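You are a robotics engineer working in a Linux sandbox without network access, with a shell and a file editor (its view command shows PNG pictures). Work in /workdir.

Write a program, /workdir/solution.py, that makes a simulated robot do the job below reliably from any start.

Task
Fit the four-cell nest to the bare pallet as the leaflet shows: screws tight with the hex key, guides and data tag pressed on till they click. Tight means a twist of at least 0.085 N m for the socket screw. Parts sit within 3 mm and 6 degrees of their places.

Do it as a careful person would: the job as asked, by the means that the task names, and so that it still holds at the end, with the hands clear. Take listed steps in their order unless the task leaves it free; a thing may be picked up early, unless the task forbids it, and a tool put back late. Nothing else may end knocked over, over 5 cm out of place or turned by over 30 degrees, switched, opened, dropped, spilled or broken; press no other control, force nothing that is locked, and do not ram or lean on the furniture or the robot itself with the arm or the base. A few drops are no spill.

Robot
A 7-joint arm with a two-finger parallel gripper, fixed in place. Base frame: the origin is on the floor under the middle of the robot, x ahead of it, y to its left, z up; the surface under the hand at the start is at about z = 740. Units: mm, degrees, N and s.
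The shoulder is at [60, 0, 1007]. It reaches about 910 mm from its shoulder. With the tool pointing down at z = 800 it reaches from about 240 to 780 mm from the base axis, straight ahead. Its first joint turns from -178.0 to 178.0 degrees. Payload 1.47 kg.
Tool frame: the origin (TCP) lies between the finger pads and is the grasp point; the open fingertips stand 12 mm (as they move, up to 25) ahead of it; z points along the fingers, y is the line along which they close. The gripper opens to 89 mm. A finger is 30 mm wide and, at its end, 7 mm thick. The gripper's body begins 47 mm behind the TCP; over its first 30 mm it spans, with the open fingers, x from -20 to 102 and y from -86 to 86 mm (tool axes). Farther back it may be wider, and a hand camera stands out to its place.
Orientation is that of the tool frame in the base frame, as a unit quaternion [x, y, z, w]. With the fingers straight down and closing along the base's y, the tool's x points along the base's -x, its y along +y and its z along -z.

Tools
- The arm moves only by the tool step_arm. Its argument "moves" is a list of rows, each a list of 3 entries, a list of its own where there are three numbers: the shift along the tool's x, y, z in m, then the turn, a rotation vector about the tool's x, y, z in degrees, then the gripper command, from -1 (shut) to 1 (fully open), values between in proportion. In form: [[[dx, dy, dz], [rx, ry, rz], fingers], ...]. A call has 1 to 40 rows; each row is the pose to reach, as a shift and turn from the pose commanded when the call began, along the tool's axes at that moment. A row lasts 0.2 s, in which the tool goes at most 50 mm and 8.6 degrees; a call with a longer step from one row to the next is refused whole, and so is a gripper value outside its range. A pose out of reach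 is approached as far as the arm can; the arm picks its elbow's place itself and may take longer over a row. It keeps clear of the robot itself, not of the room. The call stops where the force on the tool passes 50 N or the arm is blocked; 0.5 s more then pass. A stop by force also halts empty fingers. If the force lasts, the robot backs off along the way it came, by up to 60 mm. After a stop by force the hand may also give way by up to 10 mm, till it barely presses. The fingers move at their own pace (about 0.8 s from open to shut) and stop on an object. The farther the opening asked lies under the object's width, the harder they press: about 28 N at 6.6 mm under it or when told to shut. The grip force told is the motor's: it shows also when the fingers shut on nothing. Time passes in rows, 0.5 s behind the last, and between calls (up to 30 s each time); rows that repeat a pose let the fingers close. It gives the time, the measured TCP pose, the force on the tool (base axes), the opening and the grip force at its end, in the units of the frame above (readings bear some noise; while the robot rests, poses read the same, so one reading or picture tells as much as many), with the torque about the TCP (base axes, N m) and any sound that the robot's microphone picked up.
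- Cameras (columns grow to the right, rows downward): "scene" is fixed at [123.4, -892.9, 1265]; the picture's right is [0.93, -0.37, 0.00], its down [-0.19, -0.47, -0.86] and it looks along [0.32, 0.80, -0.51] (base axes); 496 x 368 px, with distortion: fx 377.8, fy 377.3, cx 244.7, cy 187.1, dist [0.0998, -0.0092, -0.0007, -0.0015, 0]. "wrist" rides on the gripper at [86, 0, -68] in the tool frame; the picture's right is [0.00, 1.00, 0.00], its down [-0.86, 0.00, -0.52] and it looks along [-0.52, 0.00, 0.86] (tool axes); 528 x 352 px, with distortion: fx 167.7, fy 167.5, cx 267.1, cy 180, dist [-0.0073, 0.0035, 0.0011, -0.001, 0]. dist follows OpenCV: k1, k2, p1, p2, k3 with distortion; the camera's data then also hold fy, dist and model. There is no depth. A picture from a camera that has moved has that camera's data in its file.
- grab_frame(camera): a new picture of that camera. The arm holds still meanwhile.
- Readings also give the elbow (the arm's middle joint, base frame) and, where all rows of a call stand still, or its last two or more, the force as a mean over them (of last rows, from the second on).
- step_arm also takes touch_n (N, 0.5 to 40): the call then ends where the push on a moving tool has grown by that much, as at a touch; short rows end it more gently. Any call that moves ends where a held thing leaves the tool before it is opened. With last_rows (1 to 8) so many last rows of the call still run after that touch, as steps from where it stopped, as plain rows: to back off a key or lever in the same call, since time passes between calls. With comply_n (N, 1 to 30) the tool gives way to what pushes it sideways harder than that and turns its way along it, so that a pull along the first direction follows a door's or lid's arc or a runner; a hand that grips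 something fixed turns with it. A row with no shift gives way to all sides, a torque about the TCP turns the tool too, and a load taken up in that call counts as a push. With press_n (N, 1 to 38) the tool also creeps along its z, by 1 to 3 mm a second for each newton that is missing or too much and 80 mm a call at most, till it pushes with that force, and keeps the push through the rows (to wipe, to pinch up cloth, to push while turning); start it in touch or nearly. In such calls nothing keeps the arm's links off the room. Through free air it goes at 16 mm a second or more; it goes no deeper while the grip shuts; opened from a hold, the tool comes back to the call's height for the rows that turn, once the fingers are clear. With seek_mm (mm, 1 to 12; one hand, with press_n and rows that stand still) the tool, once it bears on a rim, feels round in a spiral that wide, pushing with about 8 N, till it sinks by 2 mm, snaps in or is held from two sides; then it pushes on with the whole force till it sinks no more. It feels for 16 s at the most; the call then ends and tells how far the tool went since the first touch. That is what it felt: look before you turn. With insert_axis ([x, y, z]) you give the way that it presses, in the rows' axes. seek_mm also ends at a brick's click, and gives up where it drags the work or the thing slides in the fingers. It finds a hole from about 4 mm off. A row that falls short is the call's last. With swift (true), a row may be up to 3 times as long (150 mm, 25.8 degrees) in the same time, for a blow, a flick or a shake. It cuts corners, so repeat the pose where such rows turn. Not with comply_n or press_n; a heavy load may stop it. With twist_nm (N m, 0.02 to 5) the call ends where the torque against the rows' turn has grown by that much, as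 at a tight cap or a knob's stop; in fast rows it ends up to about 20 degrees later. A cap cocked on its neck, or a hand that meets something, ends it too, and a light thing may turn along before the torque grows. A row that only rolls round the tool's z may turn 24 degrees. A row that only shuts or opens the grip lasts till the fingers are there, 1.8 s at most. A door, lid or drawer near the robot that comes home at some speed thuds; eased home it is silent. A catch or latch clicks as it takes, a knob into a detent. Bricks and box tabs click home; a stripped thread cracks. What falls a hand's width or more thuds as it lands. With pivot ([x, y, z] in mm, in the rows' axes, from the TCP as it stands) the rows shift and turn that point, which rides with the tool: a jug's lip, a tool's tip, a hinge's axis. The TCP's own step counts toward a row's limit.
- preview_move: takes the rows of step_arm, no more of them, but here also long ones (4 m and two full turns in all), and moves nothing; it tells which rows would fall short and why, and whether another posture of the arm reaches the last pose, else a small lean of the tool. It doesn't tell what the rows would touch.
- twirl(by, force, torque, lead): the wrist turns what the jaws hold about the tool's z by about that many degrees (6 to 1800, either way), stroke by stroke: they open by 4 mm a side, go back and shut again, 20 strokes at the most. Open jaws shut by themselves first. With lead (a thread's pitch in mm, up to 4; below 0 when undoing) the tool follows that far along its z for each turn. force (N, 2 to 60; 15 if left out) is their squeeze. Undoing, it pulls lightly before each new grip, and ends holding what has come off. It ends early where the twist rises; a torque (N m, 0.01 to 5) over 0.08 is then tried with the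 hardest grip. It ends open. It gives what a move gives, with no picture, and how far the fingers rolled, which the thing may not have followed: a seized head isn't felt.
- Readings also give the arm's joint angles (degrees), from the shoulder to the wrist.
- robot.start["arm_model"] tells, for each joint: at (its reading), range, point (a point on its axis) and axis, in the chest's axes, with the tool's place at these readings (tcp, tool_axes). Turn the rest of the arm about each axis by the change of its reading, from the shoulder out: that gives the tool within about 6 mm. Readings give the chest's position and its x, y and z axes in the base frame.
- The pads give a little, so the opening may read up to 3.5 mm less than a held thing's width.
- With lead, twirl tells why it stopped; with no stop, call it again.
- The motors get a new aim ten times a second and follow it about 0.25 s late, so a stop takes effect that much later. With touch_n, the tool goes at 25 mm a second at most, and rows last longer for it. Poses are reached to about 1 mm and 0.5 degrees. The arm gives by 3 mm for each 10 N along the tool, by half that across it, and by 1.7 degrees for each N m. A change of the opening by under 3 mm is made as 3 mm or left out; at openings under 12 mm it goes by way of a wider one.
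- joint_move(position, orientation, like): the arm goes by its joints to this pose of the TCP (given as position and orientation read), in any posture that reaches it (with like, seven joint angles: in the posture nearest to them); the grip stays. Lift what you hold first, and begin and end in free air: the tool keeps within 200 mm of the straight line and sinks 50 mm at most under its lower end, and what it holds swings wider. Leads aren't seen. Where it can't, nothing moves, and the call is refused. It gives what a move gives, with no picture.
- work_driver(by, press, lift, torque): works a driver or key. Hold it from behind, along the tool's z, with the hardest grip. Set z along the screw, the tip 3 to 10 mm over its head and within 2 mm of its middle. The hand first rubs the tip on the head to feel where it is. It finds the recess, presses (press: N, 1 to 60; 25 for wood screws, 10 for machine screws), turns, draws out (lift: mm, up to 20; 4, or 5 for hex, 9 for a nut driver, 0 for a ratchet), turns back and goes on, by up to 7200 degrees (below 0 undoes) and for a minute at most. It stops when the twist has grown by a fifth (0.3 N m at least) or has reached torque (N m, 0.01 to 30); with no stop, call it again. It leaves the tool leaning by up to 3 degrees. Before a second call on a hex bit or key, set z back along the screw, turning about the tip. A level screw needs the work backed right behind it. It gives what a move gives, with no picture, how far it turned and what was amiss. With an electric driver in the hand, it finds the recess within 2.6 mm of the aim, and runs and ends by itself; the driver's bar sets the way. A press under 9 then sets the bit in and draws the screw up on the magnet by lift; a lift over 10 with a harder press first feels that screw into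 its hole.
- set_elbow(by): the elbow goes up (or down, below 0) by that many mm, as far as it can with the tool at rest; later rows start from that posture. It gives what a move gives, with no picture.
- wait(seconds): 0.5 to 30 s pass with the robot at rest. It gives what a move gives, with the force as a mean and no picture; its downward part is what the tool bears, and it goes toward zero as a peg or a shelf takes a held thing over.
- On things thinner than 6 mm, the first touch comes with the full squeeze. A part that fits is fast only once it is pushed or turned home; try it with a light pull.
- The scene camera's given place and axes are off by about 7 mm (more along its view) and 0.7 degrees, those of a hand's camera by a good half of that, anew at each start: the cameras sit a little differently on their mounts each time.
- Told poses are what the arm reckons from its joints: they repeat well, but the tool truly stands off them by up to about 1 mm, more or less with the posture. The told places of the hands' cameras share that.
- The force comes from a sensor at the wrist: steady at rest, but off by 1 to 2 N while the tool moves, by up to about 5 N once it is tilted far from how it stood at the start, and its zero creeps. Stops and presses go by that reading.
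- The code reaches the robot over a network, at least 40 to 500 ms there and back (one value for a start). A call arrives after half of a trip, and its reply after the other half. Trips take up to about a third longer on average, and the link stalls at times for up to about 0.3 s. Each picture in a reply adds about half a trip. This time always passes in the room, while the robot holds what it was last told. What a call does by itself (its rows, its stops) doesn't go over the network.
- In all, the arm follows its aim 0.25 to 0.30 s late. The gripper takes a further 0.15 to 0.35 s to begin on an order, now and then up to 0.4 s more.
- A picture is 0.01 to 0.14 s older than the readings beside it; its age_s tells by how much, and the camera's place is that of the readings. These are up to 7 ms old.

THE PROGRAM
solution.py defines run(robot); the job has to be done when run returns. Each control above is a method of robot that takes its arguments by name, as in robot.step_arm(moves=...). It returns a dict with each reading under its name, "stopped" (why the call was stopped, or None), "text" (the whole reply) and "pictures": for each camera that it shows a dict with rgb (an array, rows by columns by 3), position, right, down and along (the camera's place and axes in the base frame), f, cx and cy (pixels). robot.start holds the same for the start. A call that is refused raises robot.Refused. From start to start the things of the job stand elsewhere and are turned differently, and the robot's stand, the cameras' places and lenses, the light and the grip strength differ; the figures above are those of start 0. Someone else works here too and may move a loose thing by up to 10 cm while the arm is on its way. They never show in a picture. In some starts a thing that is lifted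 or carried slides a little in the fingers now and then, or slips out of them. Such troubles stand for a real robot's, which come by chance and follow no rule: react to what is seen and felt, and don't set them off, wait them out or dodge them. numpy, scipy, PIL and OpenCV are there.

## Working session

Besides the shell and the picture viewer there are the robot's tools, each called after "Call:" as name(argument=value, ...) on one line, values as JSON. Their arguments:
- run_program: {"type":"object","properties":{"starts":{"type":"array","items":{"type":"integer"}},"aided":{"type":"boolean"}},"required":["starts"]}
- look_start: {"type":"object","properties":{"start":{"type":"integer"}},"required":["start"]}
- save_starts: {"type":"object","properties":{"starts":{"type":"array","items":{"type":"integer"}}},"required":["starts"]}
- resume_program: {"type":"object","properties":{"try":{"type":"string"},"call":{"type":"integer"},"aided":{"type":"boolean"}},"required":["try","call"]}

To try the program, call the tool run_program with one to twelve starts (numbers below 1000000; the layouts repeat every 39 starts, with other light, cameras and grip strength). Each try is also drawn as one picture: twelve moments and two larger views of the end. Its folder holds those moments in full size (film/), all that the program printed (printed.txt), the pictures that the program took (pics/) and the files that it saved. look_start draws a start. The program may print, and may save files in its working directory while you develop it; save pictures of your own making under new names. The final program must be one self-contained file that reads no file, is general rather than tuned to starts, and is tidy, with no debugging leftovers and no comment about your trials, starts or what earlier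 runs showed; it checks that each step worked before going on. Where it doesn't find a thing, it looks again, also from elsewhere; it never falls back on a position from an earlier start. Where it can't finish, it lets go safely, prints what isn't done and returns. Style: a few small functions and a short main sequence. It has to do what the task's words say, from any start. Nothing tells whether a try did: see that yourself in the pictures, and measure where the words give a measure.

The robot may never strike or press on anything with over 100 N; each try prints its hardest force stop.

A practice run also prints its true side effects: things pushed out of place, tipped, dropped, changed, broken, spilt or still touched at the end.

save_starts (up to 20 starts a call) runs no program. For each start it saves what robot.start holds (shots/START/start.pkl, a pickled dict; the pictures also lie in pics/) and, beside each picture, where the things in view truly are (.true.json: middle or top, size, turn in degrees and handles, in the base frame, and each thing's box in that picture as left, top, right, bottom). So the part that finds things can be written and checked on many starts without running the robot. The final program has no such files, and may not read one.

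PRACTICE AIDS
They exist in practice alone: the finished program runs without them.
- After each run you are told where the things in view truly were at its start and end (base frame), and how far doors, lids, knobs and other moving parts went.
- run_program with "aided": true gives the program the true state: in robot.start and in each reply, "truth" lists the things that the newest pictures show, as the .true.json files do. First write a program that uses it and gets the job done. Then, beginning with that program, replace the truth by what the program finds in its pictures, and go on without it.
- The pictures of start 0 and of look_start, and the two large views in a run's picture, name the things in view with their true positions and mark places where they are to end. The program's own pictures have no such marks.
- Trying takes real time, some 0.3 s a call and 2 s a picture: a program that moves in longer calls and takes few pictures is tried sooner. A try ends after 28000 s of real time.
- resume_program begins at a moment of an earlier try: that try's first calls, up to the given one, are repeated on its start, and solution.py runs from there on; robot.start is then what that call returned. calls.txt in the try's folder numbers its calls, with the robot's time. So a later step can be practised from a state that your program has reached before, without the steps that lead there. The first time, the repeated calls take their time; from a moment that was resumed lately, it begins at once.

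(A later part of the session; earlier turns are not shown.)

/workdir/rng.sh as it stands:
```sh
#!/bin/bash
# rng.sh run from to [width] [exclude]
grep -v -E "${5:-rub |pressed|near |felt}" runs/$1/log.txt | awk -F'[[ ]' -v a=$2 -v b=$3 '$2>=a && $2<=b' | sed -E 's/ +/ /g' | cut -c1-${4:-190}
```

```bash
cd /workdir && ./rng.sh 045_start142 385 425 260
```

```text
[389 582s] still missing {}
[389 582s] === advance hex key [390. 30. 26.]
[393 590s] take hex key [225. 208. -22.] m0.62 cost 3.7 w 22 37 tilts 6 7 to [-165. 70. 7.] view 83
[396 600s] trying again: the hex key seems to have moved
[401 609s] take hex key [221. 208. -13.] m0.61 cost 3.5 w 22 37 tilts 10 7 to [-165. 70. 7.] view 86
[408 627s] MOVED leaflet [758.0, -18.0, 873.0] -89.0 -> [748.0, -14.0, 873.0] -92.0 0
[409 627s] width 22.3
[409 629s] MOVED leaflet [748.0, -14.0, 873.0] -92.0 -> [731.0, -7.0, 873.0] -96.0 0
[410 630s] MOVED leaflet [731.0, -7.0, 873.0] -96.0 -> [727.0, 40.0, 873.0] -99.0 0
[411 631s] MOVED leaflet [727.0, 40.0, 873.0] -99.0 -> [728.0, 101.0, 873.0] -102.0 0
[412 632s] MOVED leaflet [728.0, 101.0, 873.0] -102.0 -> [720.0, 158.0, 873.0] -106.0 0
[413 633s] MOVED leaflet [720.0, 158.0, 873.0] -106.0 -> [701.0, 212.0, 885.0] -107.0 9
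[414 634s] MOVED leaflet [701.0, 212.0, 885.0] -107.0 -> [622.0, 278.0, 895.0] -90.0 16
[415 635s] MOVED leaflet [622.0, 278.0, 895.0] -90.0 -> [598.0, 325.0, 900.0] -90.0 25
[416 635s] joint_move {} [592.8, 89.2, 911.3] F [10.2, -4.3, 7.6] w 29.5 ['heard: thud']
[416 636s] MOVED leaflet [598.0, 325.0, 900.0] -90.0 -> [584.0, 347.0, 902.0] -90.0 31
[417 637s] MOVED bare pallet [442.0, 5.0, 761.0] -90.0 -> [436.0, 5.0, 761.0] -89.0 0
[417 637s] MOVED leaflet [584.0, 347.0, 902.0] -90.0 -> [569.0, 374.0, 902.0] -92.0 35
[418 638s] MOVED leaflet [569.0, 374.0, 902.0] -92.0 -> [573.0, 396.0, 902.0] -91.0 33
[419 638s] MOVED leaflet [573.0, 396.0, 902.0] -91.0 -> [468.0, 407.0, 772.0] -85.0 119
[420 641s] MOVED hex key [509.0, 175.0, 822.0] -60.0 -> [509.0, 175.0, 782.0] -60.0 86
[421 643s] MOVED hex key [509.0, 175.0, 782.0] -60.0 -> [511.0, 173.0, 780.0] -58.0 87
[423 646s] MOVED hex key [512.0, 172.0, 780.0] -57.0 -> [513.0, 167.0, 779.0] -43.0 90
[423 646s] MOVED leaflet [468.0, 408.0, 772.0] -85.0 -> [445.0, 460.0, 760.0] -89.0 120
[425 649s] MOVED leaflet [445.0, 460.0, 760.0] -89.0 -> [439.0, 490.0, 760.0] -90.0 120
```

```bash
cd /workdir && grep -n "" runs/045_start142/calls.txt | sed -n 400,422p | cut -c1-330; ls runs/045_start142 | head -30; cat src/c_kinematics.py; cat rng.sh
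```

```text
400:400 609.0 s joint_move
401:401 609.0 s grab_frame
402:402 617.9 s joint_move
403:403 619.7 s joint_move
404:404 620.5 s step_arm
405:405 620.5 s grab_frame
406:406 623.0 s step_arm
407:407 624.5 s step_arm
408:408 625.7 s step_arm
409:409 626.9 s step_arm
410:410 629.1 s step_arm
411:411 630.2 s joint_move
412:412 631.1 s joint_move
413:413 632.1 s joint_move
414:414 633.0 s joint_move
415:415 634.0 s joint_move
416:416 634.9 s joint_move
417:417 635.8 s joint_move
418:418 636.7 s joint_move
419:419 637.6 s joint_move
420:420 638.5 s joint_move
421:421 641.2 s step_arm
422:422 643.0 s step_arm
calls.txt
film
film.png
hold016.pkl
hold034.pkl
hold051.pkl
hold059.pkl
hold073.pkl
log.txt
pics
printed.txt
solution.py
state.pkl
state113.pkl
state142.pkl
state238.pkl
state286.pkl
state365.pkl
state479.pkl
state61.pkl
view000.pkl
view001.pkl
view002.pkl
view003.pkl
view004.pkl
view005.pkl
view006.pkl
view007.pkl
view008.pkl
view009.pkl
# ---------------------------------------------------------------- kinematics

MOST_BEND = 166.0       # of the elbow, before the arm comes too near to itself
MOST_STRETCH = 644.0    # from the shoulder to the wrist


class Kinematics:
    """The arm's model, for many postures at once."""

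    def __init__(self, start):
        model = start['arm_model']
        chest = pose(start['chest position'], np.array(start['chest axes']).T)
        self.zero = np.array(model['at'])
        self.limits = np.array(model['range']) + [4, -4]
        self.limits[3, 1] = MOST_BEND
        self.points = apply(chest, model['point'])
        self.axes = unit(np.array(model['axis']) @ chest[:3, :3].T)
        self.tool = chest @ pose(model['tcp'], Rotation.from_matrix(np.array(model['tool_axes']).T).as_matrix())
        self.shoulder = self.points[1]

    def forward(self, q):
        """Tool poses, and a point on and the direction of each joint's axis."""
        T = np.tile(np.eye(4), (len(q), 1, 1))
        points, axes = [], []
        for i, (point, axis) in enumerate(zip(self.points, self.axes)):
            points.append(T[:, :3, :3] @ point + T[:, :3, 3])
            axes.append(T[:, :3, :3] @ axis)
            K = np.cross(np.eye(3), axis)
            angle = np.radians(q[:, i] - self.zero[i])[:, None, None]
            step = np.tile(np.eye(4), (len(q), 1, 1))
            step[:, :3, :3] += np.sin(angle) * K + (1 - np.cos(angle)) * (K @ K)
            step[:, :3, 3] = point - step[:, :3, :3] @ point
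            T = T @ step
        return T @ self.tool, np.stack(points, 1), np.stack(axes, 1)

    def solve(self, goals, seeds=None):
        """Elbow-up postures for the goals, and their strain; it is infinite where out of reach."""
        goals = np.reshape(goals, (-1, 4, 4))
        if seeds is None:
            bearing = heading(goals[:, :3, 3] - 200 * goals[:, :3, 2] - self.shoulder)
            seeds = np.tile([0.0, 10, 0, 110, 0, 60, 0], (len(goals), 1))
            seeds[:, 0], seeds[:, 6] = bearing, wrapped(bearing - heading(goals[:, :3, 1]) - 90)
        q = np.array(np.broadcast_to(seeds, (len(goals), 7)))
        for step in range(24):
            tool, points, axes = self.forward(q)
            spin = Rotation.from_matrix(goals[:, :3, :3] @ tool[:, :3, :3].transpose(0, 2, 1)).as_rotvec()
            error = np.hstack([goals[:, :3, 3] - tool[:, :3, 3], 250 * spin])
            J = np.concatenate([np.cross(axes, tool[:, None, :3, 3] - points), 250 * axes], 2).transpose(0, 2, 1)
            wish = -np.radians(q) * [0, 0, 0.3, 0, 0.05, 0, 0] * (step < 16)
            missing = error - np.einsum('nij,nj->ni', J, wish)
            damped = J @ J.transpose(0, 2, 1) + 100 * np.eye(6)
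            change = wish + np.einsum('nij,ni->nj', J, np.linalg.solve(damped, missing[..., None])[..., 0])
            q += np.degrees(change / np.maximum(1, np.abs(change).max(1, keepdims=True) / 0.4))
            q[:, :6] = np.clip(q[:, :6], *self.limits[:6].T)
        q[:, 6] = wrapped(q[:, 6])
        room = np.minimum(q - self.limits[:, 0], self.limits[:, 1] - q).min(1)
        stretch = distance(points[:, 5], self.shoulder)
        strain = np.maximum(0, 1 - room / 20) + np.maximum(0, (stretch - 590) / 40) + np.maximum(0, 1 - np.abs(q[:, 5]) / 15)
        return q, np.where((np.linalg.norm(error, axis=1) < 1) & (room >= 0) & (stretch < MOST_STRETCH), strain, np.inf)

    def wrist_boxes(self, q):
        """Cubes round the wrist and the forearm."""
        points = self.forward(q)[1]
        poses = np.tile(np.eye(4), (len(q), 2, 1, 1))
        poses[:, 0, :3, 3] = points[:, 5]
        poses[:, 1, :3, 3] = 0.65 * points[:, 5] + 0.35 * points[:, 3]
        return Boxes(poses, np.full((2, 3), 55.0))


#!/bin/bash
# rng.sh run from to [width] [exclude]
grep -v -E "${5:-rub |pressed|near |felt}" runs/$1/log.txt | awk -F'[[ ]' -v a=$2 -v b=$3 '$2>=a && $2<=b' | sed -E 's/ +/ /g' | cut -c1-${4:-190}
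```

```bash
cd /workdir && cat src/j_handling.py src/h_planning.py
```

```text
# ---------------------------------------------------------------- handling a part

PULL = 21.0             # N, less than what makes a part slide in the fingers
PECKS = [(0, 0), (1.3, 0), (-1.3, 0), (0, 1.2), (0, -1.2), (1.5, 1.3), (-1.5, -1.3), (1.5, -1.3), (-1.5, 1.3),
         (2.6, 0), (-2.6, 0), (0, 2.4), (0, -2.4), (3.9, 0), (-3.9, 0), (5.2, 0), (-5.2, 0)]


class Handler(Stock):
    """The single actions on parts."""

    def __init__(self, arm):
        super().__init__(arm)
        self.taken_by = None    # the plan by which the held part was taken
        self.tried = None       # the tool pose that was last made for
        self.queried = 0 * Z    # where a last look before a grasp has called for a closer one

    def hover(self, tool, joints, height=APPROACH, opening=None):
        """Go to a pose above the tool pose, in a posture like the given one; far out, it may be a little lower."""
        self.tried = tool
        aboves = [self.arm.away(tool, height - less) for less in (0, 6, 12, 18)]
        joints, strain = self.arm.model.solve(aboves, joints)
        i = np.isfinite(strain).argmax()
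        if not np.isfinite(strain[i]):
            raise Trouble('the pose is out of reach')
        self.arm.travel(aboves[i], self.obstacles(), joints[i], opening)

    def feel_down(self, tool, beyond):
        """Go down to the tool pose and a little beyond; returns how far above it something was touched, or None."""
        arm = self.arm
        if arm.aim[2, 3] > tool[2, 3] + 9 and not arm.move(arm.away(tool, 5), stride=5, touch=4):
            return arm.tool[2, 3] - tool[2, 3]
        return None if arm.move(arm.away(tool, -beyond), stride=1.5, touch=2) else arm.tool[2, 3] - tool[2, 3]

    def reach_down(self, tool):
        """Bring the empty hand down to a pose; fingertips that go close to the ground feel for it."""
        arm = self.arm
        drops = np.arange(0, 3, 0.1)
        sunk = hand_boxes(arm.opening).at(np.array([raised(tool, -drop) for drop in drops])).gap(self.supports()) < 0
        room = drops[sunk.argmax()] if sunk.any() else None
        touched = self.feel_down(tool, 0 if room is None else room + 2)
        if touched is not None and touched > (1.5 if room is None else 2.5 - room):
            raise Trouble('something is in the way of the fingers')
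        if room is not None:
            arm.move(tool if touched is None else raised(tool, touched + room))

    def take(self, part, plan):
        arm = self.arm
        tool = plan.start @ plan.hold
        self.hover(tool, plan.joints[0], opening=plan.opening)
        view = arm.look()
        seen = self.fit_near(part, [view])
        in_view = len(outline(view, part.kind, part.pose, self.blockers(part))[0]) > 30
        amiss = seen.match < 0.25 or seen.match > 0.5 and distance(seen.place, part.place) > 3
        if in_view and amiss and distance(part.place, self.queried) > 2:
            self.queried, self.tried = part.place, None
            raise Trouble(f'the {part.kind.name} seems to have moved')
        self.reach_down(tool)
        arm.grip(0)
        if not (abs(arm.width - plan.width) < 2.5 if plan.firm else 2 < arm.width < plan.width + 4):
            arm.grip(plan.opening)
            raise Trouble(f'the {part.kind.name} is not properly between the fingers')
        self.loose.remove(part)
        self.taken_by, arm.load, arm.held_width = plan, Part(part.kind, inverse(plan.hold)), arm.width
        if part.depth_in_hole(self.supports()) and not self.draw_out(tool):
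            self.loose.append(part)
            self.let_go()
            raise Trouble(f'the {part.kind.name} sticks in its hole')
        arm.move(raised(tool, APPROACH), stride=20)

    def draw_out(self, tool):
        """Lift the held part in its hole; where it is wedged, with a steady pull. Returns whether it comes."""
        arm = self.arm
        if arm.move(raised(tool, 14), stride=3, touch=12):
            return True
        for _ in range(20):
            arm.press(-PULL, 8)
            if arm.tool[2, 3] > tool[2, 3] + 20:
                return True
        arm.move(arm.tool)
        return False

    def let_go(self):
        arm = self.arm
        arm.load = None
        arm.grip(min(arm.width + 8, FULL_OPENING))
        arm.rise(APPROACH, stride=15)

    def lay_down(self, goal, joints):
        """Put the held part down in a resting pose, which may be in a hole."""
        part = Part(self.arm.load.kind, goal)
        depth = part.depth_in_hole(self.supports())
        if depth:
            part.pose = set_upright(goal, part.pivot(self.supports()))
            if not self.insert(part.pose, joints, depth):
                raise Trouble(f'the {part.kind.name} does not go into its hole')
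        else:
            tool = goal @ inverse(self.arm.load.pose)
            self.hover(tool, joints)
            self.feel_down(tool, 3)
        self.loose.append(part)
        self.let_go()

    def insert(self, goal, joints, entry):
        """Lower the held part to its goal, by entry into its holes or onto its pins. Returns whether it went in."""
        arm = self.arm
        self.hover(goal @ inverse(arm.load.pose), joints, max(APPROACH, entry + 25))
        self.check_hold()
        tool = goal @ inverse(arm.load.pose)
        arm.move(raised(tool, min(entry + 14, arm.aim[2, 3] - tool[2, 3])))
        if self.feel_down(raised(tool, entry), 4) is not None and not self.find_way_in():
            return False
        if arm.tool[2, 3] > tool[2, 3] + 1:
            arm.move(raised(arm.aim, tool[2, 3] - 1 - arm.aim[2, 3]), stride=2.5, touch=3)
        if arm.load.kind is SCREW and arm.tool[2, 3] > tool[2, 3] + 3:      # it leans in the fingers: set it straight
            arm.move(raised(tool, arm.tool[2, 3] + 0.5 - tool[2, 3]), stride=1)
            arm.move(raised(tool, -1), stride=2.5, touch=3)
        if arm.load.kind is not SCREW:
            arm.press(8)
        return arm.tool[2, 3] - tool[2, 3] < max(3.5, entry - 5)

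    def find_way_in(self):
        """With the held part on a rim, feel for the way in. A part that would turn in the fingers is not dragged."""
        arm = self.arm
        rim = arm.tool
        across = unit(np.cross(rim[:3, 1], Z))
        for i, (x, y) in enumerate(PECKS if arm.load.kind in (SCREW, KEY) else PECKS[:1]):
            if i:
                there = pose(x * across + y * rim[:3, 1]) @ rim
                arm.move(raised(arm.aim, 3), raised(there, 3), stride=3)
                if self.feel_down(there, 4) is None:
                    return True
            arm.press(5, 0.6)
            if arm.tool[2, 3] < rim[2, 3] - 2.5:
                return True
        if arm.load.kind not in (SCREW, KEY):
            arm.press(10, seek_mm=4)
        return arm.tool[2, 3] < rim[2, 3] - 2.5

    def check_hold(self):
        """Notice where the held part has slid or turned in the fingers."""
        arm = self.arm
        if abs(arm.width - arm.held_width) > 3:
            raise Trouble(f'the {arm.load.kind.name} has shifted in the fingers')
        if arm.load.kind is KEY and not hides_shaft(inverse(arm.load.pose)):
            self.measure_held_key()

    def measure_held_key(self):
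        """A key that is held aslant is hard to measure: it counts as unmoved while the picture agrees with that."""
        arm, blockers = self.arm, self.blockers()
        view = arm.look()
        view.hand = view.hand.grown(-1.5)
        T, (x, y, z, _) = view.tool @ arm.load.pose, view.tool[:3].T
        if abs(apply(arm.load.pose, KEY_TIP)[0]) > 40 and fit_outline(KEY, T, [view], blockers, FIXED, (1.5,)).match > 0.37:
            return
        in_pads = yielding([x, y / 3, z], [x / 3, y], apply(view.tool, 12 * Z) - T[:3, 3])
        fits = [fit_outline(KEY, pose(slide * z) @ T, [view], blockers, in_pads) for slide in (0, 7, 14)]
        seen = max(fits, key=lambda part: part.match)
        if seen.match > 0.5:
            arm.load.pose = inverse(view.tool) @ seen.pose

    def press_home(self, part, force):
        """Press on the top of a part with shut fingers."""
        arm = self.arm
        top = apply(part.pose, (0, 0, part.kind.points[:, 2].max()))
        turns = np.array([tool_axes(side, tilt) for side in range(0, 360, 30) for tilt in (0, -20)])
        tools = pose(top) @ turns @ pose((0, 0, -fingertip(0)))
        joints, strain = arm.model.solve(raised(tools, APPROACH))
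        costs = (strain + self.scene(part).penalty(hand_boxes(0), tools) + angle_between(tools[:, :3, 2], -Z) / 4
                 + np.abs(joints - arm.joints).max(1) / 100)
        i = costs.argmin()
        if not np.isfinite(costs[i]):
            raise Trouble(f'the top of the {part.kind.name} is out of reach')
        self.hover(tools[i], joints[i], opening=0)
        arm.move(raised(tools[i], 16))
        self.feel_down(tools[i], 3)
        arm.press(force, 2.4)
        arm.rise(APPROACH)
        if arm.clearance(arm.joints[None], self.obstacles(), 0, FULL_OPENING)[0] > 3:
            arm.grip(FULL_OPENING)

    def shove(self, part, push):
        """Push a part along in short stages, as far as it goes easily."""
        arm = self.arm
        self.hover(push.start, push.joints, opening=push.opening)
        touched = self.feel_down(push.start, 4)
        if touched is not None and touched > 3:
            raise Trouble('something is in the way of the fingers')
        height = (touched or 0) + (-1.2 if push.on_shank else 1.2 * (touched is not None))
        arm.move(raised(push.start, height))
        at_rest, stages = arm.force, int(distance(push.start[:3, 3], push.end[:3, 3]) / 8) + 1
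        for stage in np.linspace(push.start, push.end, stages + 1)[1:]:
            if not arm.move(raised(stage, height), stride=5, touch=10) or distance(arm.force, at_rest) > 12:
                break
        gone = max(0.0, (arm.tool[:3, 3] - push.start[:3, 3]) @ push.way - 3)
        part.pose = pose(gone * push.way) @ part.pose
        arm.move(raised(pose(-2 * push.way) @ arm.aim, 3))
        arm.move(raised(push.start, 3), stride=10, touch=10)
        arm.rise(APPROACH, stride=15)


# ---------------------------------------------------------------- planning grasps

LEANS = np.arange(-180, 180, 7.5)
APPROACH = 45.0


def hides_shaft(holds):
    """Whether the key's handle hides the end of its shaft from the camera, for tool poses in its frame."""
    eyes = holds[..., :3, :3] @ HAND_CAMERA + holds[..., :3, 3]
    return KEY_HANDLE.ray_hits(KEY_TIP + 6 * Z, eyes.reshape(-1, 3)).reshape(eyes.shape[:-1]) < 1


class Holds:
    """The ways to pinch a part across one width: tool poses in its frame, by lean and by place on the pads."""

    def __init__(self, width, axes, middle, patch, across, depths, least=0.4, extra=0.0, firm=True, clear_of=None):
        self.width, self.firm = width, firm
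        spots = [(s * x, 0, fingertip(width) - depth) for x in across for s in (-1, 1)[x == 0:] for depth in depths]
        self.poses = np.array([[pose(middle) @ axes @ tool_axes(0, lean) @ pose(np.negative(spot)) for spot in spots]
                               for lean in LEANS])
        contact = apply(pose(middle) @ axes, [(x, 0, z) for x in np.linspace(-1, 1, 9) * patch[0]
                                              for z in np.linspace(-1, 1, 9) * patch[1]])
        on_pad = np.einsum('aoij,nj->aoni', inverse(self.poses)[..., :3, :], np.c_[contact, np.ones(len(contact))])
        depth = fingertip(width) - on_pad[..., 2]
        inset = np.minimum(PAD_HALF_WIDTH - np.abs(on_pad[..., 0]), np.minimum(depth, 36 - depth))
        cover = np.clip(inset / 2.5, 0, 1).mean(-1)
        cover /= cover.max()
        self.costs = np.where(cover >= least, extra + 2.5 * (1 - cover) + np.abs(spots)[:, 0] / 40, np.inf)
        if clear_of is not None:
            self.costs[hand_boxes(width).at(self.poses).gap(clear_of, 3.0) < 3] = np.inf
        if clear_of is SHAFT_END:
            self.costs += 1.5 * hides_shaft(self.poses)


ACROSS, LENGTHWISE, ENDWISE, REVERSED = np.eye(4), turn(Z * 90), turn(X * 90), turn(Z * 180)


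def slanting_holds(length, thickness, depths):
    """Holds at any angle to a lying pin, which swings into line as the fingers shut."""
    return [Holds(length * abs(np.sin(angle)) + thickness * np.cos(angle), turn(X * np.degrees(angle)), (0, 0, 0), (0, 0),
                  (0, 5, 9), depths, extra=7.0, firm=False) for angle in np.radians([*range(-75, -10, 15), *range(15, 91, 15)])]


HOLDS = {
    RAIL: [Holds(28, ACROSS, (x, 0, 0), (20, 11), (0,), (2, 5, 7, 9), 0.5, abs(x) / 25) for x in (0, -25, 25, -50, 50)]
          + [Holds(width, axes, (x, 0, 0), (20, 12), (0,), (-4, -2, 0, 4), 0.3, 3 + abs(x) / 25, False)
             for width, axes in ((28, ACROSS), (22, ENDWISE)) for x in (0, -50, 50)],
    GUIDE: [Holds(18, ACROSS, (0, 0, -2), (22, 18), (0, 12), (-6, 0, 6, 12), 0.3),
            Holds(64, LENGTHWISE, (0, 0, -2), (9, 18), (0, 6, 11, 16), (-4, 0, 3, 6, 9, 13), 0.25),
            Holds(40, ENDWISE, (0, 0, 0), (22, 5), (0, 12), (2, 6, 12), 0.3, 0.5)],
    TAG: [Holds(32, ACROSS, (0, 0, 0), (0, 7), (0, 6, 9, 11), (3, 4.5, 6, 10, 14)),
          Holds(16, ENDWISE, (0, 0, 0), (10, 10), (0,), (3, 8, 13), 0.3, 0.5)],
    PEG: [Holds(20, ACROSS, (0, 0, 4), (0, 11), (0, 5, 8, 11), (0, 3, 5, 8, 12))] + slanting_holds(38, 18, (3, 6)),
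    POST: [Holds(16, ACROSS, (0, 0, 3), (0, 8), (0, 5, 8, 10, 12), (0, 3, 4.5, 6, 9, 12))] + slanting_holds(32, 14, (3, 5)),
    SCREW: [Holds(10, ACROSS, (0, 0, 14), (0, 3), (0, 7, 10, 11, 12, 13), (1.4, 2, 2.6, 3.2, 3.8, 4.4, 6)),
            Holds(10, ACROSS, (0, 0, 2), (0, 4), (0, 7, 11, 13), (1, 1.6, 2.2, 2.8, 3.4), extra=1.5, firm=False),
            Holds(34, ENDWISE, (0, 0, 0), (0, 0), (0, 7, 10, 12, 13), (1, 1.6, 2.2, 2.8, 3.4), extra=1.5, firm=False)]
           + slanting_holds(34, 9, (1.6, 2.4, 3.2)),
    KEY: [Holds(18, axes, (0, 0, 43), (20, 6), (0,), (4, 8, 14), clear_of=SHAFT_END) for axes in (ACROSS, REVERSED)]
         + [Holds(72, axes, (0, 0, 43), (6, 6), (0, 6, 10), (3, 5, 8, 12), 0.4, 0.5, clear_of=SHAFT_END)
            for axes in (LENGTHWISE, LENGTHWISE @ REVERSED)]
         + [Holds(22, axes, (x, 0, 41), (10, 6), (0,), (2, 5), 0.4, 2.0, False, SHAFT_END)
            for axes in (ENDWISE, ENDWISE @ REVERSED) for x in (-22, 22)]
         + [Holds(5.5, axes, (0, 0, -22), (0, 10), (0,), (2, 8), 0.4, 4.0, False, KEY_HANDLE) for axes in (ACROSS, LENGTHWISE)]}


@dataclass
class Plan:
    """A move of a part with one grasp."""
    cost: float
    width: float
    opening: float
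    start: np.ndarray       # poses of the part
    goal: np.ndarray
    hold: np.ndarray        # the tool's pose in the part's frame
    joints: tuple           # postures at the start and the goal
    firm: bool              # whether the hold is good enough for fitting


@dataclass
class Scene:
    """What a plan has to keep clear of."""
    supports: Boxes
    others: Boxes
    failures: list          # tool poses at which something has gone wrong

    def penalty(self, hand, tools):
        """Zero where the hand has room at the tool poses and above them; infinite where it has none."""
        cost = np.full(len(tools), np.inf)
        free = hand.at(tools).gap(self.supports.grown([1.3, 1.3, 0]), 1.0) > 0.3
        if free.any():
            way = np.array([backed(tools[free], height) for height in (0, 12, 26, APPROACH)])
            gap = np.minimum(hand.at(way).gap(self.others, 6.0).min(0),
                             hand.at(raised(tools[free], 6)).gap(self.supports, 6.0))
            cost[free] = np.where(gap > 1.2, ((6 - gap) / 3.5) ** 2, np.inf)
        failed = np.zeros(len(tools))
        for failure in self.failures:
            parallel = np.einsum('nij,ij->nj', tools[:, :3, :3], failure[:3, :3]).min(1) > 0.92
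            failed += parallel & (distance(tools[:, :3, 3], failure[:3, 3]) < 40)
        return np.where(failed < 3, cost + 3 * failed, np.inf)


def alike(kind, T, step=15):
    """The poses that are as good as T for the part. The key is to end turned as it began."""
    if not kind.is_round:
        return np.array([T] if kind is KEY and T[2, 2] > 0.95 else [T, T @ REVERSED])
    level = np.degrees(np.arctan2(T[2, 1], T[2, 0])) if abs(T[2, 2]) < 0.99 else 0
    return np.array([T @ turn(Z * (level + spin)) for spin in range(0, 360, step)])


def postures(model, frames, holds, scene):
    """For each frame and lean: the arm's posture, and a cost that is infinite where there is none."""
    tools = frames[:, None] @ holds.poses[:, holds.costs.min(0).argmin()]
    tilt = np.degrees(np.arctan2(-tools[..., 2, 0], -tools[..., 2, 2]))
    roll = np.abs(np.degrees(np.arcsin(tools[..., 2, 1].clip(-1, 1))))
    usable = (tilt > -72) & (tilt < 54) & (roll < np.clip(roll.min() + 1, 28, 66))
    joints, cost = np.zeros((*tilt.shape, 7)), np.full(tilt.shape, np.inf)
    if usable.any():
        joints[usable], strain = model.solve(tools[usable])
        clear = model.wrist_boxes(joints[usable]).gap(scene.supports + scene.others) > 5
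        cost[usable] = np.where(clear, strain, np.inf) + (tilt[usable] / 55) ** 2 + roll[usable] / 8
    return joints, cost


def out_of_reach(model, tools, joints):
    """Zero where the arm reaches the tool poses and the poses above them, else infinite."""
    strain = model.solve([tools, backed(tools, APPROACH), raised(tools, APPROACH)], np.tile(joints, (3, 1)))[1]
    return np.where(np.isfinite(strain.reshape(3, -1).max(0)), 0, np.inf)


def plan_move(model, kind, starts, goals, scene, firm=True, limit=np.inf):
    """The best move from one of the starts to one of the goals, or None; both are (poses, costs)."""
    best = None
    (starts, start_costs), (goals, goal_costs) = starts, goals
    for holds in HOLDS[kind]:
        if firm and not holds.firm or holds.costs.min() >= limit:
            continue
        pick_joints, pick_cost = postures(model, starts, holds, scene)
        if not np.isfinite(pick_cost).any():
            continue
        put_joints, put_cost = postures(model, goals, holds, scene)
        pick_cost, put_cost = (pick_cost.T + start_costs).T, (put_cost.T + goal_costs).T
        bounds = holds.costs + (pick_cost.min(0) + put_cost.min(0))[:, None]
        openings = [min(holds.width + extra, FULL_OPENING) for extra in (15, 7)]
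        hands = [hand_boxes(holds.width, opening) for opening in openings]
        for lean, spot in zip(*np.unravel_index(np.argsort(bounds, None), bounds.shape)):
            if bounds[lean, spot] >= limit:
                break
            hold = holds.poses[lean, spot]
            i, k = np.flatnonzero(np.isfinite(pick_cost[:, lean])), np.flatnonzero(np.isfinite(put_cost[:, lean]))
            picks = scene.penalty(hands[1], starts[i] @ hold) + 0.7
            if not np.isfinite(picks).any():
                continue
            picks = np.array([scene.penalty(hands[0], starts[i] @ hold), picks])
            puts = scene.penalty(hands[1], goals[k] @ hold) + put_cost[k, lean]
            swing = np.abs(pick_joints[i, None, lean] - put_joints[k, lean]).max(-1) / 400
            total = holds.costs[lean, spot] + (picks.min(0) + pick_cost[i, lean])[:, None] + puts + swing
            if total.min() < limit:
                total += out_of_reach(model, starts[i] @ hold, pick_joints[i, lean])[:, None]
                total += out_of_reach(model, goals[k] @ hold, put_joints[k, lean])
            a, b = np.unravel_index(total.argmin(), total.shape)
            if total[a, b] < limit:
                limit = total[a, b] - 0.25
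                best = Plan(total[a, b], holds.width, openings[picks[:, a].argmin()], starts[i[a]], goals[k[b]], hold,
                            (pick_joints[i[a], lean], put_joints[k[b], lean]), holds.firm)
    return best


# ---------------------------------------------------------------- planning pushes

PUSH_LENGTHS = np.r_[0:48:6, 48:170:12].astype(float)


@dataclass
class Push:
    """A push with a fingertip, which brings a part out of a nook."""
    cost: float
    origin: np.ndarray      # where the part lies
    way: np.ndarray
    opening: float
    start: np.ndarray       # tool poses
    end: np.ndarray
    joints: np.ndarray
    on_shank: bool          # the fingertip draws a screw along by the underside of its head


def push_worth(model, part, way, scene, earlier):
    """For each length of a push: how much room it wins, away from where earlier pushes began.

    It is -inf once the part meets something, or a part that can roll off comes near an edge.
    """
    floor = apply(part.pose, part.kind.points)[:, 2].min()
    walls = (scene.supports + scene.others).above(floor + 1.5)
    shifts = np.array([pose(length * way) for length in PUSH_LENGTHS])
    places = part.place + shifts[:, :3, 3]
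    column = sum((part.boxes().at(pose(Z * height)) for height in range(10, 100, 10)), part.boxes())
    gaps = part.boxes().at(shifts).gap(walls, 24.0)
    room = 0.8 * gaps + 0.2 * column.at(shifts).gap(walls, 28.0).clip(0)
    room -= np.maximum(0, distance(places, model.shoulder) - 700) / 2
    room -= sum(np.maximum(0, 10 - distance(places, push.origin) / 2) for push in earlier) * (PUSH_LENGTHS > 0)
    rolls = part.kind in (POST, PEG, TAG) and abs(part.pose[2, 2]) < 0.5
    free = (gaps > min(gaps[0], 0.5) - 1) & (scene.supports.top(places + 30 * way) > floor - (2 if rolls else 35))
    worth = room - room[0] + np.minimum(PUSH_LENGTHS, 24) / 8 - PUSH_LENGTHS / (8 if rolls else 25)
    return np.where(np.logical_and.accumulate(free) & (PUSH_LENGTHS > 10), worth, -np.inf)


def push_levels(part):
    """The heights at which a fingertip can get behind a part, with their costs."""
    bottom, top = np.sort(apply(part.pose, part.kind.points)[:, 2])[[0, -1]]
    ledge = apply(part.pose, part.kind.solids[0])[:, 2].min()
    if part.kind is not SCREW:
        return [(bottom + 1.2, 0)] + [(top - 4, 3)] * int(top - bottom < 24)
    return [(top - 7, 0)] if part.pose[2, 2] < -0.85 else [(bottom + 1.2, 0)] + [(ledge + 1.2, 0.5)] * int(ledge > bottom + 2)


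def push_starts(part, way, opening, turns, on_shank):
    """Tool poses with a fingertip behind the part or on a screw's shank, their costs, and how far they keep the part."""
    aside, points = np.cross(Z, way), apply(part.pose, part.kind.points)
    if on_shank:
        rear = middle = apply(part.pose, (0, 0, 6))
        levels = [(rear[2] + 3, 1)]
    else:
        rear = points[points @ way < (points @ way).min() + 1].mean(0) - 3 * way
        middle, levels = apply(part.pose, part.kind.solids[0].mean(0) / 2), push_levels(part)
    fingers = np.array(list(itertools.product(np.linspace(-1, 1, 13) * PAD_HALF_WIDTH,
                                              np.outer((-1, 1), opening / 2 + np.array([0, 3.5, 7])).ravel(),
                                              fingertip(opening) - np.arange(0, 20, 2.5))))
    starts = []
    for T in turns:
        ahead, across, up = (apply(T, fingers) @ np.c_[way, aside, Z]).T
        low, rim = (up < up.min() + rise for rise in ((1.5, 4) if on_shank else (5, 9)))
        face = across[low & (ahead > ahead[low].max() - 2)]
        for offset in np.arange(face.min() + 1, face.max(), 1.5) if np.ptp(face) > 2 else face[:1]:
            spots = offset + np.array([0, (middle - rear) @ aside])
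            margin = max(0, min(spots.min() - face.min(), face.max() - spots.max()))
            shift = rear * [1, 1, 0] - offset * aside - ahead[rim].max() * way
            starts += [(pose(shift + (level - up.min()) * Z) @ T, cost + 8 / (2 + margin), 30 + 24 * margin) for level, cost in levels]
    return map(np.array, zip(*starts))


def plan_push(model, part, yaw, scene, earlier):
    """The push that gives the part most room, or None. Edges near by are taken to run along yaw."""
    sides = yaw + np.arange(0, 360, 22.5)
    ways = [(turn(Z * side)[:3, 0], False) for side in sides]
    if part.kind is SCREW and abs(part.pose[2, 2]) < 0.5:
        ways.append((unit(part.pose[:3, 2] * [1, 1, 0]), True))
    in_vain = [push.way for push in earlier if distance(push.origin, part.place) < 8]
    worths = [push_worth(model, part, way, scene, earlier) - 6 * sum(way @ other > 0.95 for other in in_vain) for way, _ in ways]
    best, limit, obstacles = None, np.inf, scene.supports + scene.others
    for k in sorted(range(len(ways)), key=lambda k: -worths[k].max()):
        way, on_shank = ways[k]
        for opening, rolls in ((0, (0,)), (50, (-16, 16))):
            if 2 - worths[k].max() + opening / 50 >= limit:
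                break
            turns = [tool_axes(side, tilt) @ turn(X * roll) for side in [*sides, *heading(way) + np.arange(0, 360, 90) * on_shank]
                     for tilt in (0, -25, 25, -40, -55) for roll in rolls]
            hand = hand_boxes(opening)
            tools, costs, keeps = push_starts(part, way, opening, turns, on_shank)
            costs += scene.penalty(hand, tools) + opening / 50 + angle_between(tools[:, :3, 2], -Z) / 25
            costs += np.random.uniform(0, len(in_vain), len(costs))
            good = np.argsort(costs)[:min(200, np.isfinite(costs).sum())]
            if len(good):
                tools, costs = tools[good], costs[good]
                paths = np.array([pose((length + 3) * way) for length in PUSH_LENGTHS]) @ tools[:, None]
                free = hand.at(paths.reshape(-1, 4, 4)).gap(obstacles.grown([1, 1, 0]), 1.0).reshape(paths.shape[:2]) > 0
                worth = np.where(np.logical_and.accumulate(free, 1) & (PUSH_LENGTHS <= keeps[good, None]), worths[k], -np.inf)
                ends = paths[np.arange(len(paths)), worth.argmax(1)]
                joints, strain = model.solve(backed(tools, APPROACH))
                costs += strain + model.solve(tools, joints)[1] + model.solve(ends, joints)[1] - worth.max(1)
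                costs[model.wrist_boxes(joints).gap(obstacles, 80.0) < 10] = np.inf
                i = costs.argmin()
                if costs[i] < limit:
                    limit, best = costs[i], Push(costs[i], part.place, way, opening, tools[i], ends[i], joints[i], on_shank)
    return best
```

```bash
cd /workdir && cat src/k_job.py src/z_main.py
```

```text
# ---------------------------------------------------------------- the job

ATTEMPTS = 30
KEY_REACH = 98.0        # from the TCP to the tip of the held key
KEY_PRESS = 5.2         # N
TIGHT = 0.15            # N m
FIRST_ROLL = -160.0     # the wrist's angle at the start of a stroke
STROKE = np.r_[0, 0, 0, np.linspace(0, 307, 14)]    # five flats of the key, and its play in the socket
STROKES = 28
SOCKET_AIMS = [apply(turn(Z * side), (reach, 0, 0)) for reach, sides in
               ((0, [0, 0]), (1.2, [0, 120, 240, 60, 180, 300]), (0, [0]), (2.2, range(30, 360, 45))) for side in sides]
STAGING_SPOTS = [(-165, -70), (-165, 70), (150, -85), (150, 85)]
RAIL_SPOTS = [(0, 0), (-150, -45), (150, -45), (-198, -70), (-198, 70), (198, -70), (-150, -99), (150, -99)]
SPARE_SPOTS = [(x, y) for x in (-290, -370) for y in (-130, -40, 50)] + [(x, -185) for x in range(-200, 401, 100)]


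@dataclass(eq=False)
class Slot:
    """A place where a part belongs."""
    kind: Kind
    pose: np.ndarray
    entry: float            # how far above it the part meets its holes or pins
    needs_click: bool = False
    play: float = 5.5       # by how much the part may lean
    suspect: bool = False   # a screw did not go in: a dropped one may be in it already

    def goals(self):
        """Poses to let the part go in, and their costs; a screw may slide down the rest of the way."""
        heights = {0: 0.0, 7: 0.2, 11: 0.5, 15: 1.2} if self.kind is SCREW else {0: 0.0}
        poses = [alike(self.kind, raised(self.pose, height)) for height in heights]
        return np.vstack(poses), np.repeat(list(heights.values()), len(poses[0]))

    def holds(self, part):
        """Whether the part sits in the slot; the key may lean and spin a little."""
        foot = (0, 0, self.kind.points[:, 2].min())
        lean, spin = (angle_between(part.pose[:3, i], self.pose[:3, i]) for i in (2, 0))
        spin = 0 if self.kind.is_round else min(spin, 180 - spin) / (3 if self.kind is KEY else 1)
        return (part.kind is self.kind and part.match > 0.45 and max(lean, spin) < self.play
                and distance(apply(part.pose, foot), apply(self.pose, foot)) < 2.2)


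def good_rests(kind):
    return [rest for rest in kind.rests if rest is not INVERTED]


def righting_turns(rail):
    """Turns that stand a rail on an edge, from which it tips a quarter turn nearer to upright."""
    up = rail.pose[2, 2]
    return [UPRIGHT] if up > 0.8 else [42 * X, -42 * X] if up > -0.7 else [118 * X, -118 * X]


class Job(Handler):
    """The steps of the job."""

    def __init__(self, arm):
        super().__init__(arm)
        self.pushes = []

    def slots(self, kind, spots, level, entry, needs_click=False):
        return [Slot(kind, self.pallet @ pose((x, y, level + kind.seat)), entry, needs_click) for x, y in spots]

    def persist(self, step, *arguments):
        """Repeat a step till it tells that it is done."""
        for _ in range(ATTEMPTS):
            self.tried = None
            try:
                if step(*arguments):
                    return
            except Trouble as trouble:
                print('trying again:', trouble)
                if self.tried is not None and not isinstance(trouble, Dropped):
                    self.failures.append(self.tried)
                self.recover(trouble)
        raise Stuck('many attempts have failed')

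    def put_back(self):
        """Lay a part that is still held down where it came from, or failing that on a free spot."""
        arm = self.arm
        for _ in range(2):
            try:
                return arm.load and self.lay_down(self.taken_by.start, self.taken_by.joints[0])
            except Dropped:
                raise
            except Trouble as trouble:
                print('while putting back:', trouble)
                arm.rise(APPROACH, stride=15)
        self.set_aside()

    def set_aside(self):
        """Lay the held part down on a free spot, as the present hold allows."""
        arm, kind = self.arm, self.arm.load.kind
        attitudes = [rotation_between(self.pallet, self.taken_by.start)] * (kind is not KEY)
        poses = self.resting_poses(arm.load, STAGING_SPOTS + SPARE_SPOTS, kind.rests + attitudes, spin=15)
        tools = poses @ inverse(arm.load.pose)
        tilts = angle_between(tools[:, :3, 2], -Z)
        poses, tools, tilts = poses[tilts < 72], tools[tilts < 72], tilts[tilts < 72]
        if len(poses):
            joints, strain = arm.model.solve(tools)
            costs = strain + self.scene().penalty(hand_boxes(arm.width, arm.width + 8), tools) + tilts / 30
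            if np.isfinite(costs.min()):
                return self.lay_down(poses[costs.argmin()], joints[costs.argmin()])
        raise Trouble(f'there is no place to put the {kind.name} down')

    def recover(self, trouble):
        """Get the hand clear and empty, and find what has been dropped."""
        arm = self.arm
        for _ in range(0 if self.leaflet is None else 2):
            try:
                place = arm.tool[:3, 3]
                if arm.clearance(arm.joints[None], self.obstacles())[0] < 20:
                    arm.rise(APPROACH, stride=15)
                if isinstance(trouble, Dropped):
                    self.look_for_missing(place)
                return self.put_back()
            except Trouble as further:
                print('while recovering:', further)
                trouble = further

    def withdraw(self):
        """Put down what is still held, or failing that let go of it just over the bench, and take the hand away."""
        arm = self.arm
        with contextlib.suppress(Trouble):
            self.put_back()
        with contextlib.suppress(Trouble):
            if arm.load is not None:
                arm.move(raised(arm.aim, self.bench_top - arm.aim[2, 3]), stride=10, touch=3)
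                self.let_go()
        with contextlib.suppress(Trouble):
            arm.rise(100)

    def resting_poses(self, part, spots, turns, spin=180):
        """Poses with the given turns in which the part can be laid down on those of the spots that are free."""
        kind, supports, poses = part.kind, self.supports(), []
        places = apply(self.pallet, [(x, y, 0) for x, y in spots])
        places[:, 2] = supports.top(places)
        core = np.clip(0.8 * kind.points, [-18, -50, -50], [18, 50, 50])
        rests = np.array([turn(Z * yaw) @ rest for yaw in range(0, 360, 30) for rest in kind.laid(turns)])
        for place in places[np.isfinite(places[:, 2])]:
            laid = pose(place, self.pallet[:3, :3]) @ rests
            free = kind.boxes.at(laid).gap(self.obstacles(part).above(place[2] + 1.5)) > 13
            poses += [alike(kind, T, spin) for T in laid[free] if supports.top(apply(T, core)).min() > place[2] - 1]
        return np.vstack([np.zeros((0, 4, 4))] + poses)

    def plan(self, part, goals, *without, **options):
        return plan_move(self.arm.model, part.kind, (alike(part.kind, part.pose), 0), goals, self.scene(part, *without), **options)

    def move_part(self, part, plan):
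        self.take(part, plan)
        self.lay_down(plan.goal, plan.joints[1])

    def plan_to_rest(self, part, spots, turns, *without):
        poses = self.resting_poses(part, spots, turns)
        return self.plan(part, (poses, 0), *without, firm=False) if len(poses) else None

    def plan_staging(self, part, slot):
        """A move that lays the part down so that it can be taken to its slot from there, or None."""
        def onward(poses):
            return plan_move(self.arm.model, part.kind, (poses, 0), slot.goals(), self.scene(part))

        if part.kind is RAIL:
            return self.plan_to_rest(part, RAIL_SPOTS + SPARE_SPOTS, righting_turns(part))
        ways = []
        for rest in good_rests(part.kind):
            poses = self.resting_poses(part, STAGING_SPOTS + SPARE_SPOTS[:3], [rest])
            first = self.plan(part, (poses, 0), firm=False) if len(poses) else None
            second = first and onward(alike(part.kind, first.goal))
            if first and not second:
                second = onward(poses)
                better = second and self.plan(part, (alike(part.kind, second.start), 0), firm=False)
                if not better:
                    ways.append((np.random.uniform(20, 30) + 5 * (second is None), first))
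                first = better
            if first:
                ways.append((first.cost + second.cost, first))
        return min(ways, key=lambda way: way[0], default=(0, None))[1]

    def clear_away(self, part):
        """Move a part that is in the way to a spare spot. Returns whether there was a way."""
        if part.is_standing_key():
            self.fit(max(self.key_holes(), key=lambda hole: distance(hole.pose[:3, 3], part.place)))
            return True
        part = self.inspect(part)
        plan = self.plan_to_rest(part, SPARE_SPOTS, good_rests(part.kind))
        if plan:
            self.move_part(part, plan)
        return plan is not None

    def rearrange(self, part, slot):
        """Do one thing towards being able to take the part to its slot."""
        plan = self.plan_staging(part, slot)
        if plan is not None:
            return self.move_part(part, plan)
        gaps = {other: other.boxes().gap(part.boxes(), 90.0) for other in self.loose if other is not part}
        neighbours = sorted((other for other in gaps if gaps[other] < 90), key=gaps.get)
        for other in neighbours[:3]:
            if self.plan_to_rest(part, STAGING_SPOTS, good_rests(part.kind), other) and self.clear_away(other):
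                return
        push = plan_push(self.arm.model, part, heading(self.pallet[:3, 0]), self.scene(part), self.pushes)
        if push is not None:
            self.pushes.append(push)
            return self.shove(part, push)
        if not any(map(self.clear_away, neighbours)):
            if part in self.loose:
                self.doubt(part)
            raise Trouble(f'there is no way to take the {part.kind.name}')

    def choose(self, slot):
        """The loose part that is easiest to take to the slot."""
        if not any(part.kind is slot.kind for part in self.loose):
            self.look_for_missing(slot.pose[:3, 3], slot.kind)
        parts = [part for part in self.loose if part.kind is slot.kind]
        if not parts:
            self.gone = []
            raise Trouble(f'no {slot.kind.name} is to be seen')
        best, limit = min(parts, key=lambda part: distance(part.place, self.arm.tool[:3, 3])), np.inf
        for part in parts if len(parts) > 1 else []:
            plan = self.plan(part, slot.goals(), limit=limit)
            if plan is not None:
                best, limit = part, plan.cost
        return best

    def advance(self, slot):
        """Do one thing towards filling the slot. Returns whether it is filled."""
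        kind = slot.kind
        self.put_back()
        for part in self.loose:
            if slot.holds(part):
                return self.settle_in(slot, part)
        if slot.suspect:
            slot.suspect = False
            return self.settle_in(slot, None)
        room = kind.boxes.at(slot.pose).grown(2) + kind.boxes.at(raised(slot.pose, slot.entry)).grown(2)
        for part in self.loose:
            if part.kind is not kind and part.boxes().gap(room) < 0:
                self.clear_away(part)
                return False
        in_slot = [part for part in self.loose if part.kind is kind and part.boxes().gap(room) < 0]
        part = self.inspect(in_slot[0] if in_slot else self.choose(slot))
        plan = self.plan(part, slot.goals())
        if plan is None:
            self.rearrange(part, slot)
            return False
        self.take(part, plan)
        clicks = self.arm.clicks
        if not self.insert(plan.goal, plan.joints[1], slot.entry - (plan.goal[2, 3] - slot.pose[2, 3])):
            slot.suspect = kind is SCREW
            raise Trouble(f'the {kind.name} does not go in')
        slot.needs_click &= self.arm.clicks == clicks
        self.let_go()
        return self.settle_in(slot, None)

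    def settle_in(self, slot, known):
        """See that the part sits in the slot, and press it home where it has to click."""
        arm = self.arm
        part = Part(slot.kind, slot.pose)
        self.loose = [other for other in self.loose if other is not known] + [part]
        if slot.needs_click:
            clicks = arm.clicks
            self.press_home(part, 35)
            slot.needs_click = arm.clicks == clicks
        seen = self.fit_near(part, [arm.look()])
        if not slot.holds(seen):
            seen = self.fit_near(part, self.close_views(part.place, self.obstacles(), self.blockers(part)))
        if not slot.holds(seen):
            self.look_round(part.place, self.blockers(part))
            return False
        if slot.kind is KEY:
            part.pose = seen.pose
        elif not slot.needs_click:
            self.loose.remove(part)
            self.fitted.append(part)
        return not slot.needs_click

    def fit(self, slot):
        self.persist(self.advance, slot)

    def key_stand(self):
        return Slot(KEY, self.rack @ KEY_STAND, STAND_DEPTH)

    def key_holes(self):
        """The small holes of the rack, in which the key can stand for a while."""
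        return [Slot(KEY, self.rack @ pose((x, y, 0)) @ KEY_STAND, 14, play=12) for x, y, _, radius in RACK_DOTS if radius < 3.5]

    def plan_driving(self, key, start, goal):
        """The plan to take the key deep in the fingers and in line with them."""
        leans = np.array([0 * X, 2 * X, -2 * X, 2 * Y, -2 * Y] * 2)
        holds = np.array([pose((0, 0, KEY_TIP[2] + KEY_REACH)) @ tool_axes(side) @ turn(lean)
                          for side, lean in zip(np.repeat((0, 180), 5), leans)])
        joints, strain = self.arm.model.solve(raised(start @ holds, APPROACH))
        costs = strain + distance(leans, 0) + self.scene(key).penalty(hand_boxes(18, 33), start @ holds)
        i = costs.argmin()
        return Plan(costs[i], 18, 33, start, goal, holds[i], (joints[i], joints[i]), True)

    def take_key(self):
        """Take the key for driving: from its stand or, where that is too far off, by way of a nearer hole."""
        places = [self.key_stand()] + self.key_holes()
        key = self.choose(places[0])
        place = min(places, key=lambda slot: self.plan_driving(key, slot.pose, slot.pose).cost
                    + 2 * (slot is not places[0]) + 3 * (not slot.holds(key)))
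        if not place.holds(key):
            self.fit(place)
        key = self.inspect(self.choose(place))
        if not place.holds(key):
            raise Trouble('the key does not stand in its place')
        self.take(key, self.plan_driving(key, key.pose, place.pose))
        self.taken_by.start = place.pose

    def key_tip(self):
        """Where the tip of the held key is in the tool's frame. A key that has shifted much has to be taken anew."""
        self.check_hold()
        tip = apply(self.arm.load.pose, KEY_TIP)
        if abs(tip[0]) > 5 or not -6 < tip[2] - KEY_REACH < 9:
            raise Trouble('the key has shifted in the fingers')
        return tip

    def is_tight(self, tip, free_twist):
        """Turn the key on slowly and read the twist, then ease it."""
        arm = self.arm
        for _ in range(4):
            arm.rub([arm.aim @ turn(Z * roll) for roll in (4, 8, 9, 9)], KEY_PRESS, pivot=tip.tolist())
            twist = arm.twist - free_twist
            if twist > TIGHT:
                break
        for _ in range(8):
            if arm.twist - free_twist > 0.03:
                arm.move(arm.aim @ turn(-Z * 4))
        return twist > TIGHT

    def tighten(self, slot):
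        """Turn the screw of a slot in with the key, stroke by stroke, till it is tight."""
        arm = self.arm
        if arm.load is None:
            self.take_key()
        over = pose(apply(slot.pose, (0, 0, 17)) + KEY_REACH * Z) @ tool_axes(0)
        (joints,), _ = arm.model.solve(raised(over, 30))
        over, joints[6] = over @ turn(Z * (FIRST_ROLL - joints[6])), FIRST_ROLL
        self.hover(over, joints, 30)
        free_twist, aims, lowest = arm.twist, itertools.cycle(SOCKET_AIMS), np.inf
        aim = next(aims)
        for count in range(STROKES):
            tip = self.key_tip()
            on_head = pose(aim) @ over @ pose(KEY_REACH * Z - tip)
            arm.move(raised(on_head, 3), stride=10)
            stopped = arm.rub([arm.aim @ turn(Z * roll) for roll in STROKE], KEY_PRESS, twist_nm=TIGHT, pivot=tip.tolist())
            tight = stopped and self.is_tight(tip, free_twist)
            height = arm.tool[2, 3] - on_head[2, 3]
            arm.move(raised(arm.aim, 6), raised(arm.aim, 30 - height), stride=10)
            if tight:
                screw = min(self.fitted, key=lambda part: distance(part.place, slot.pose[:3, 3]))
                screw.pose = raised(slot.pose, -SCREW_RISE)
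                return True
            if count >= 5 and height > lowest - 0.3:
                aim = next(aims)
            lowest = min(lowest, height) if count >= 4 else np.inf
            arm.swing(joints, raised(over, 30))
        raise Trouble('the screw does not get tight')


def steps(job):
    """The leaflet's steps in their order: what each is called, the job's method for it and what that works on."""
    rails = job.slots(RAIL, RAIL_PLACES, 0, DOWEL_HEIGHT)
    screws = job.slots(SCREW, SCREW_HOLES, RAIL_HEIGHT + SCREW_RISE, 23)
    rest = (job.slots(GUIDE, GUIDE_PLACES, 0, 10, needs_click=True) + job.slots(POST, POST_HOLES, RAIL_HEIGHT, 12)
            + job.slots(PEG, [FOUR_CELL_HOLE], 0, 12) + job.slots(TAG, [TAG_STUD], 0, 8, needs_click=True))
    return ([(f'fit a {slot.kind.name}', job.advance, slot) for slot in rails + screws]
            + [('tighten a screw', job.tighten, slot) for slot in screws]
            + [('put the key back', job.advance, job.key_stand())]
            + [(f'fit a {slot.kind.name}', job.advance, slot) for slot in rest]
            + [('see that the key is in its stand', job.advance, job.key_stand())])


def run(robot):
    job, left = Job(Arm(robot)), None
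    try:
        job.persist(job.set_up)
        left = steps(job)
        while left:
            job.persist(*left[0][1:])
            left.pop(0)
        print('the nest is fitted')
    except Stuck as reason:
        print(f'{reason}; not done:', 'all of the job' if left is None else ', '.join(name for name, *_ in left))
    job.withdraw()
```

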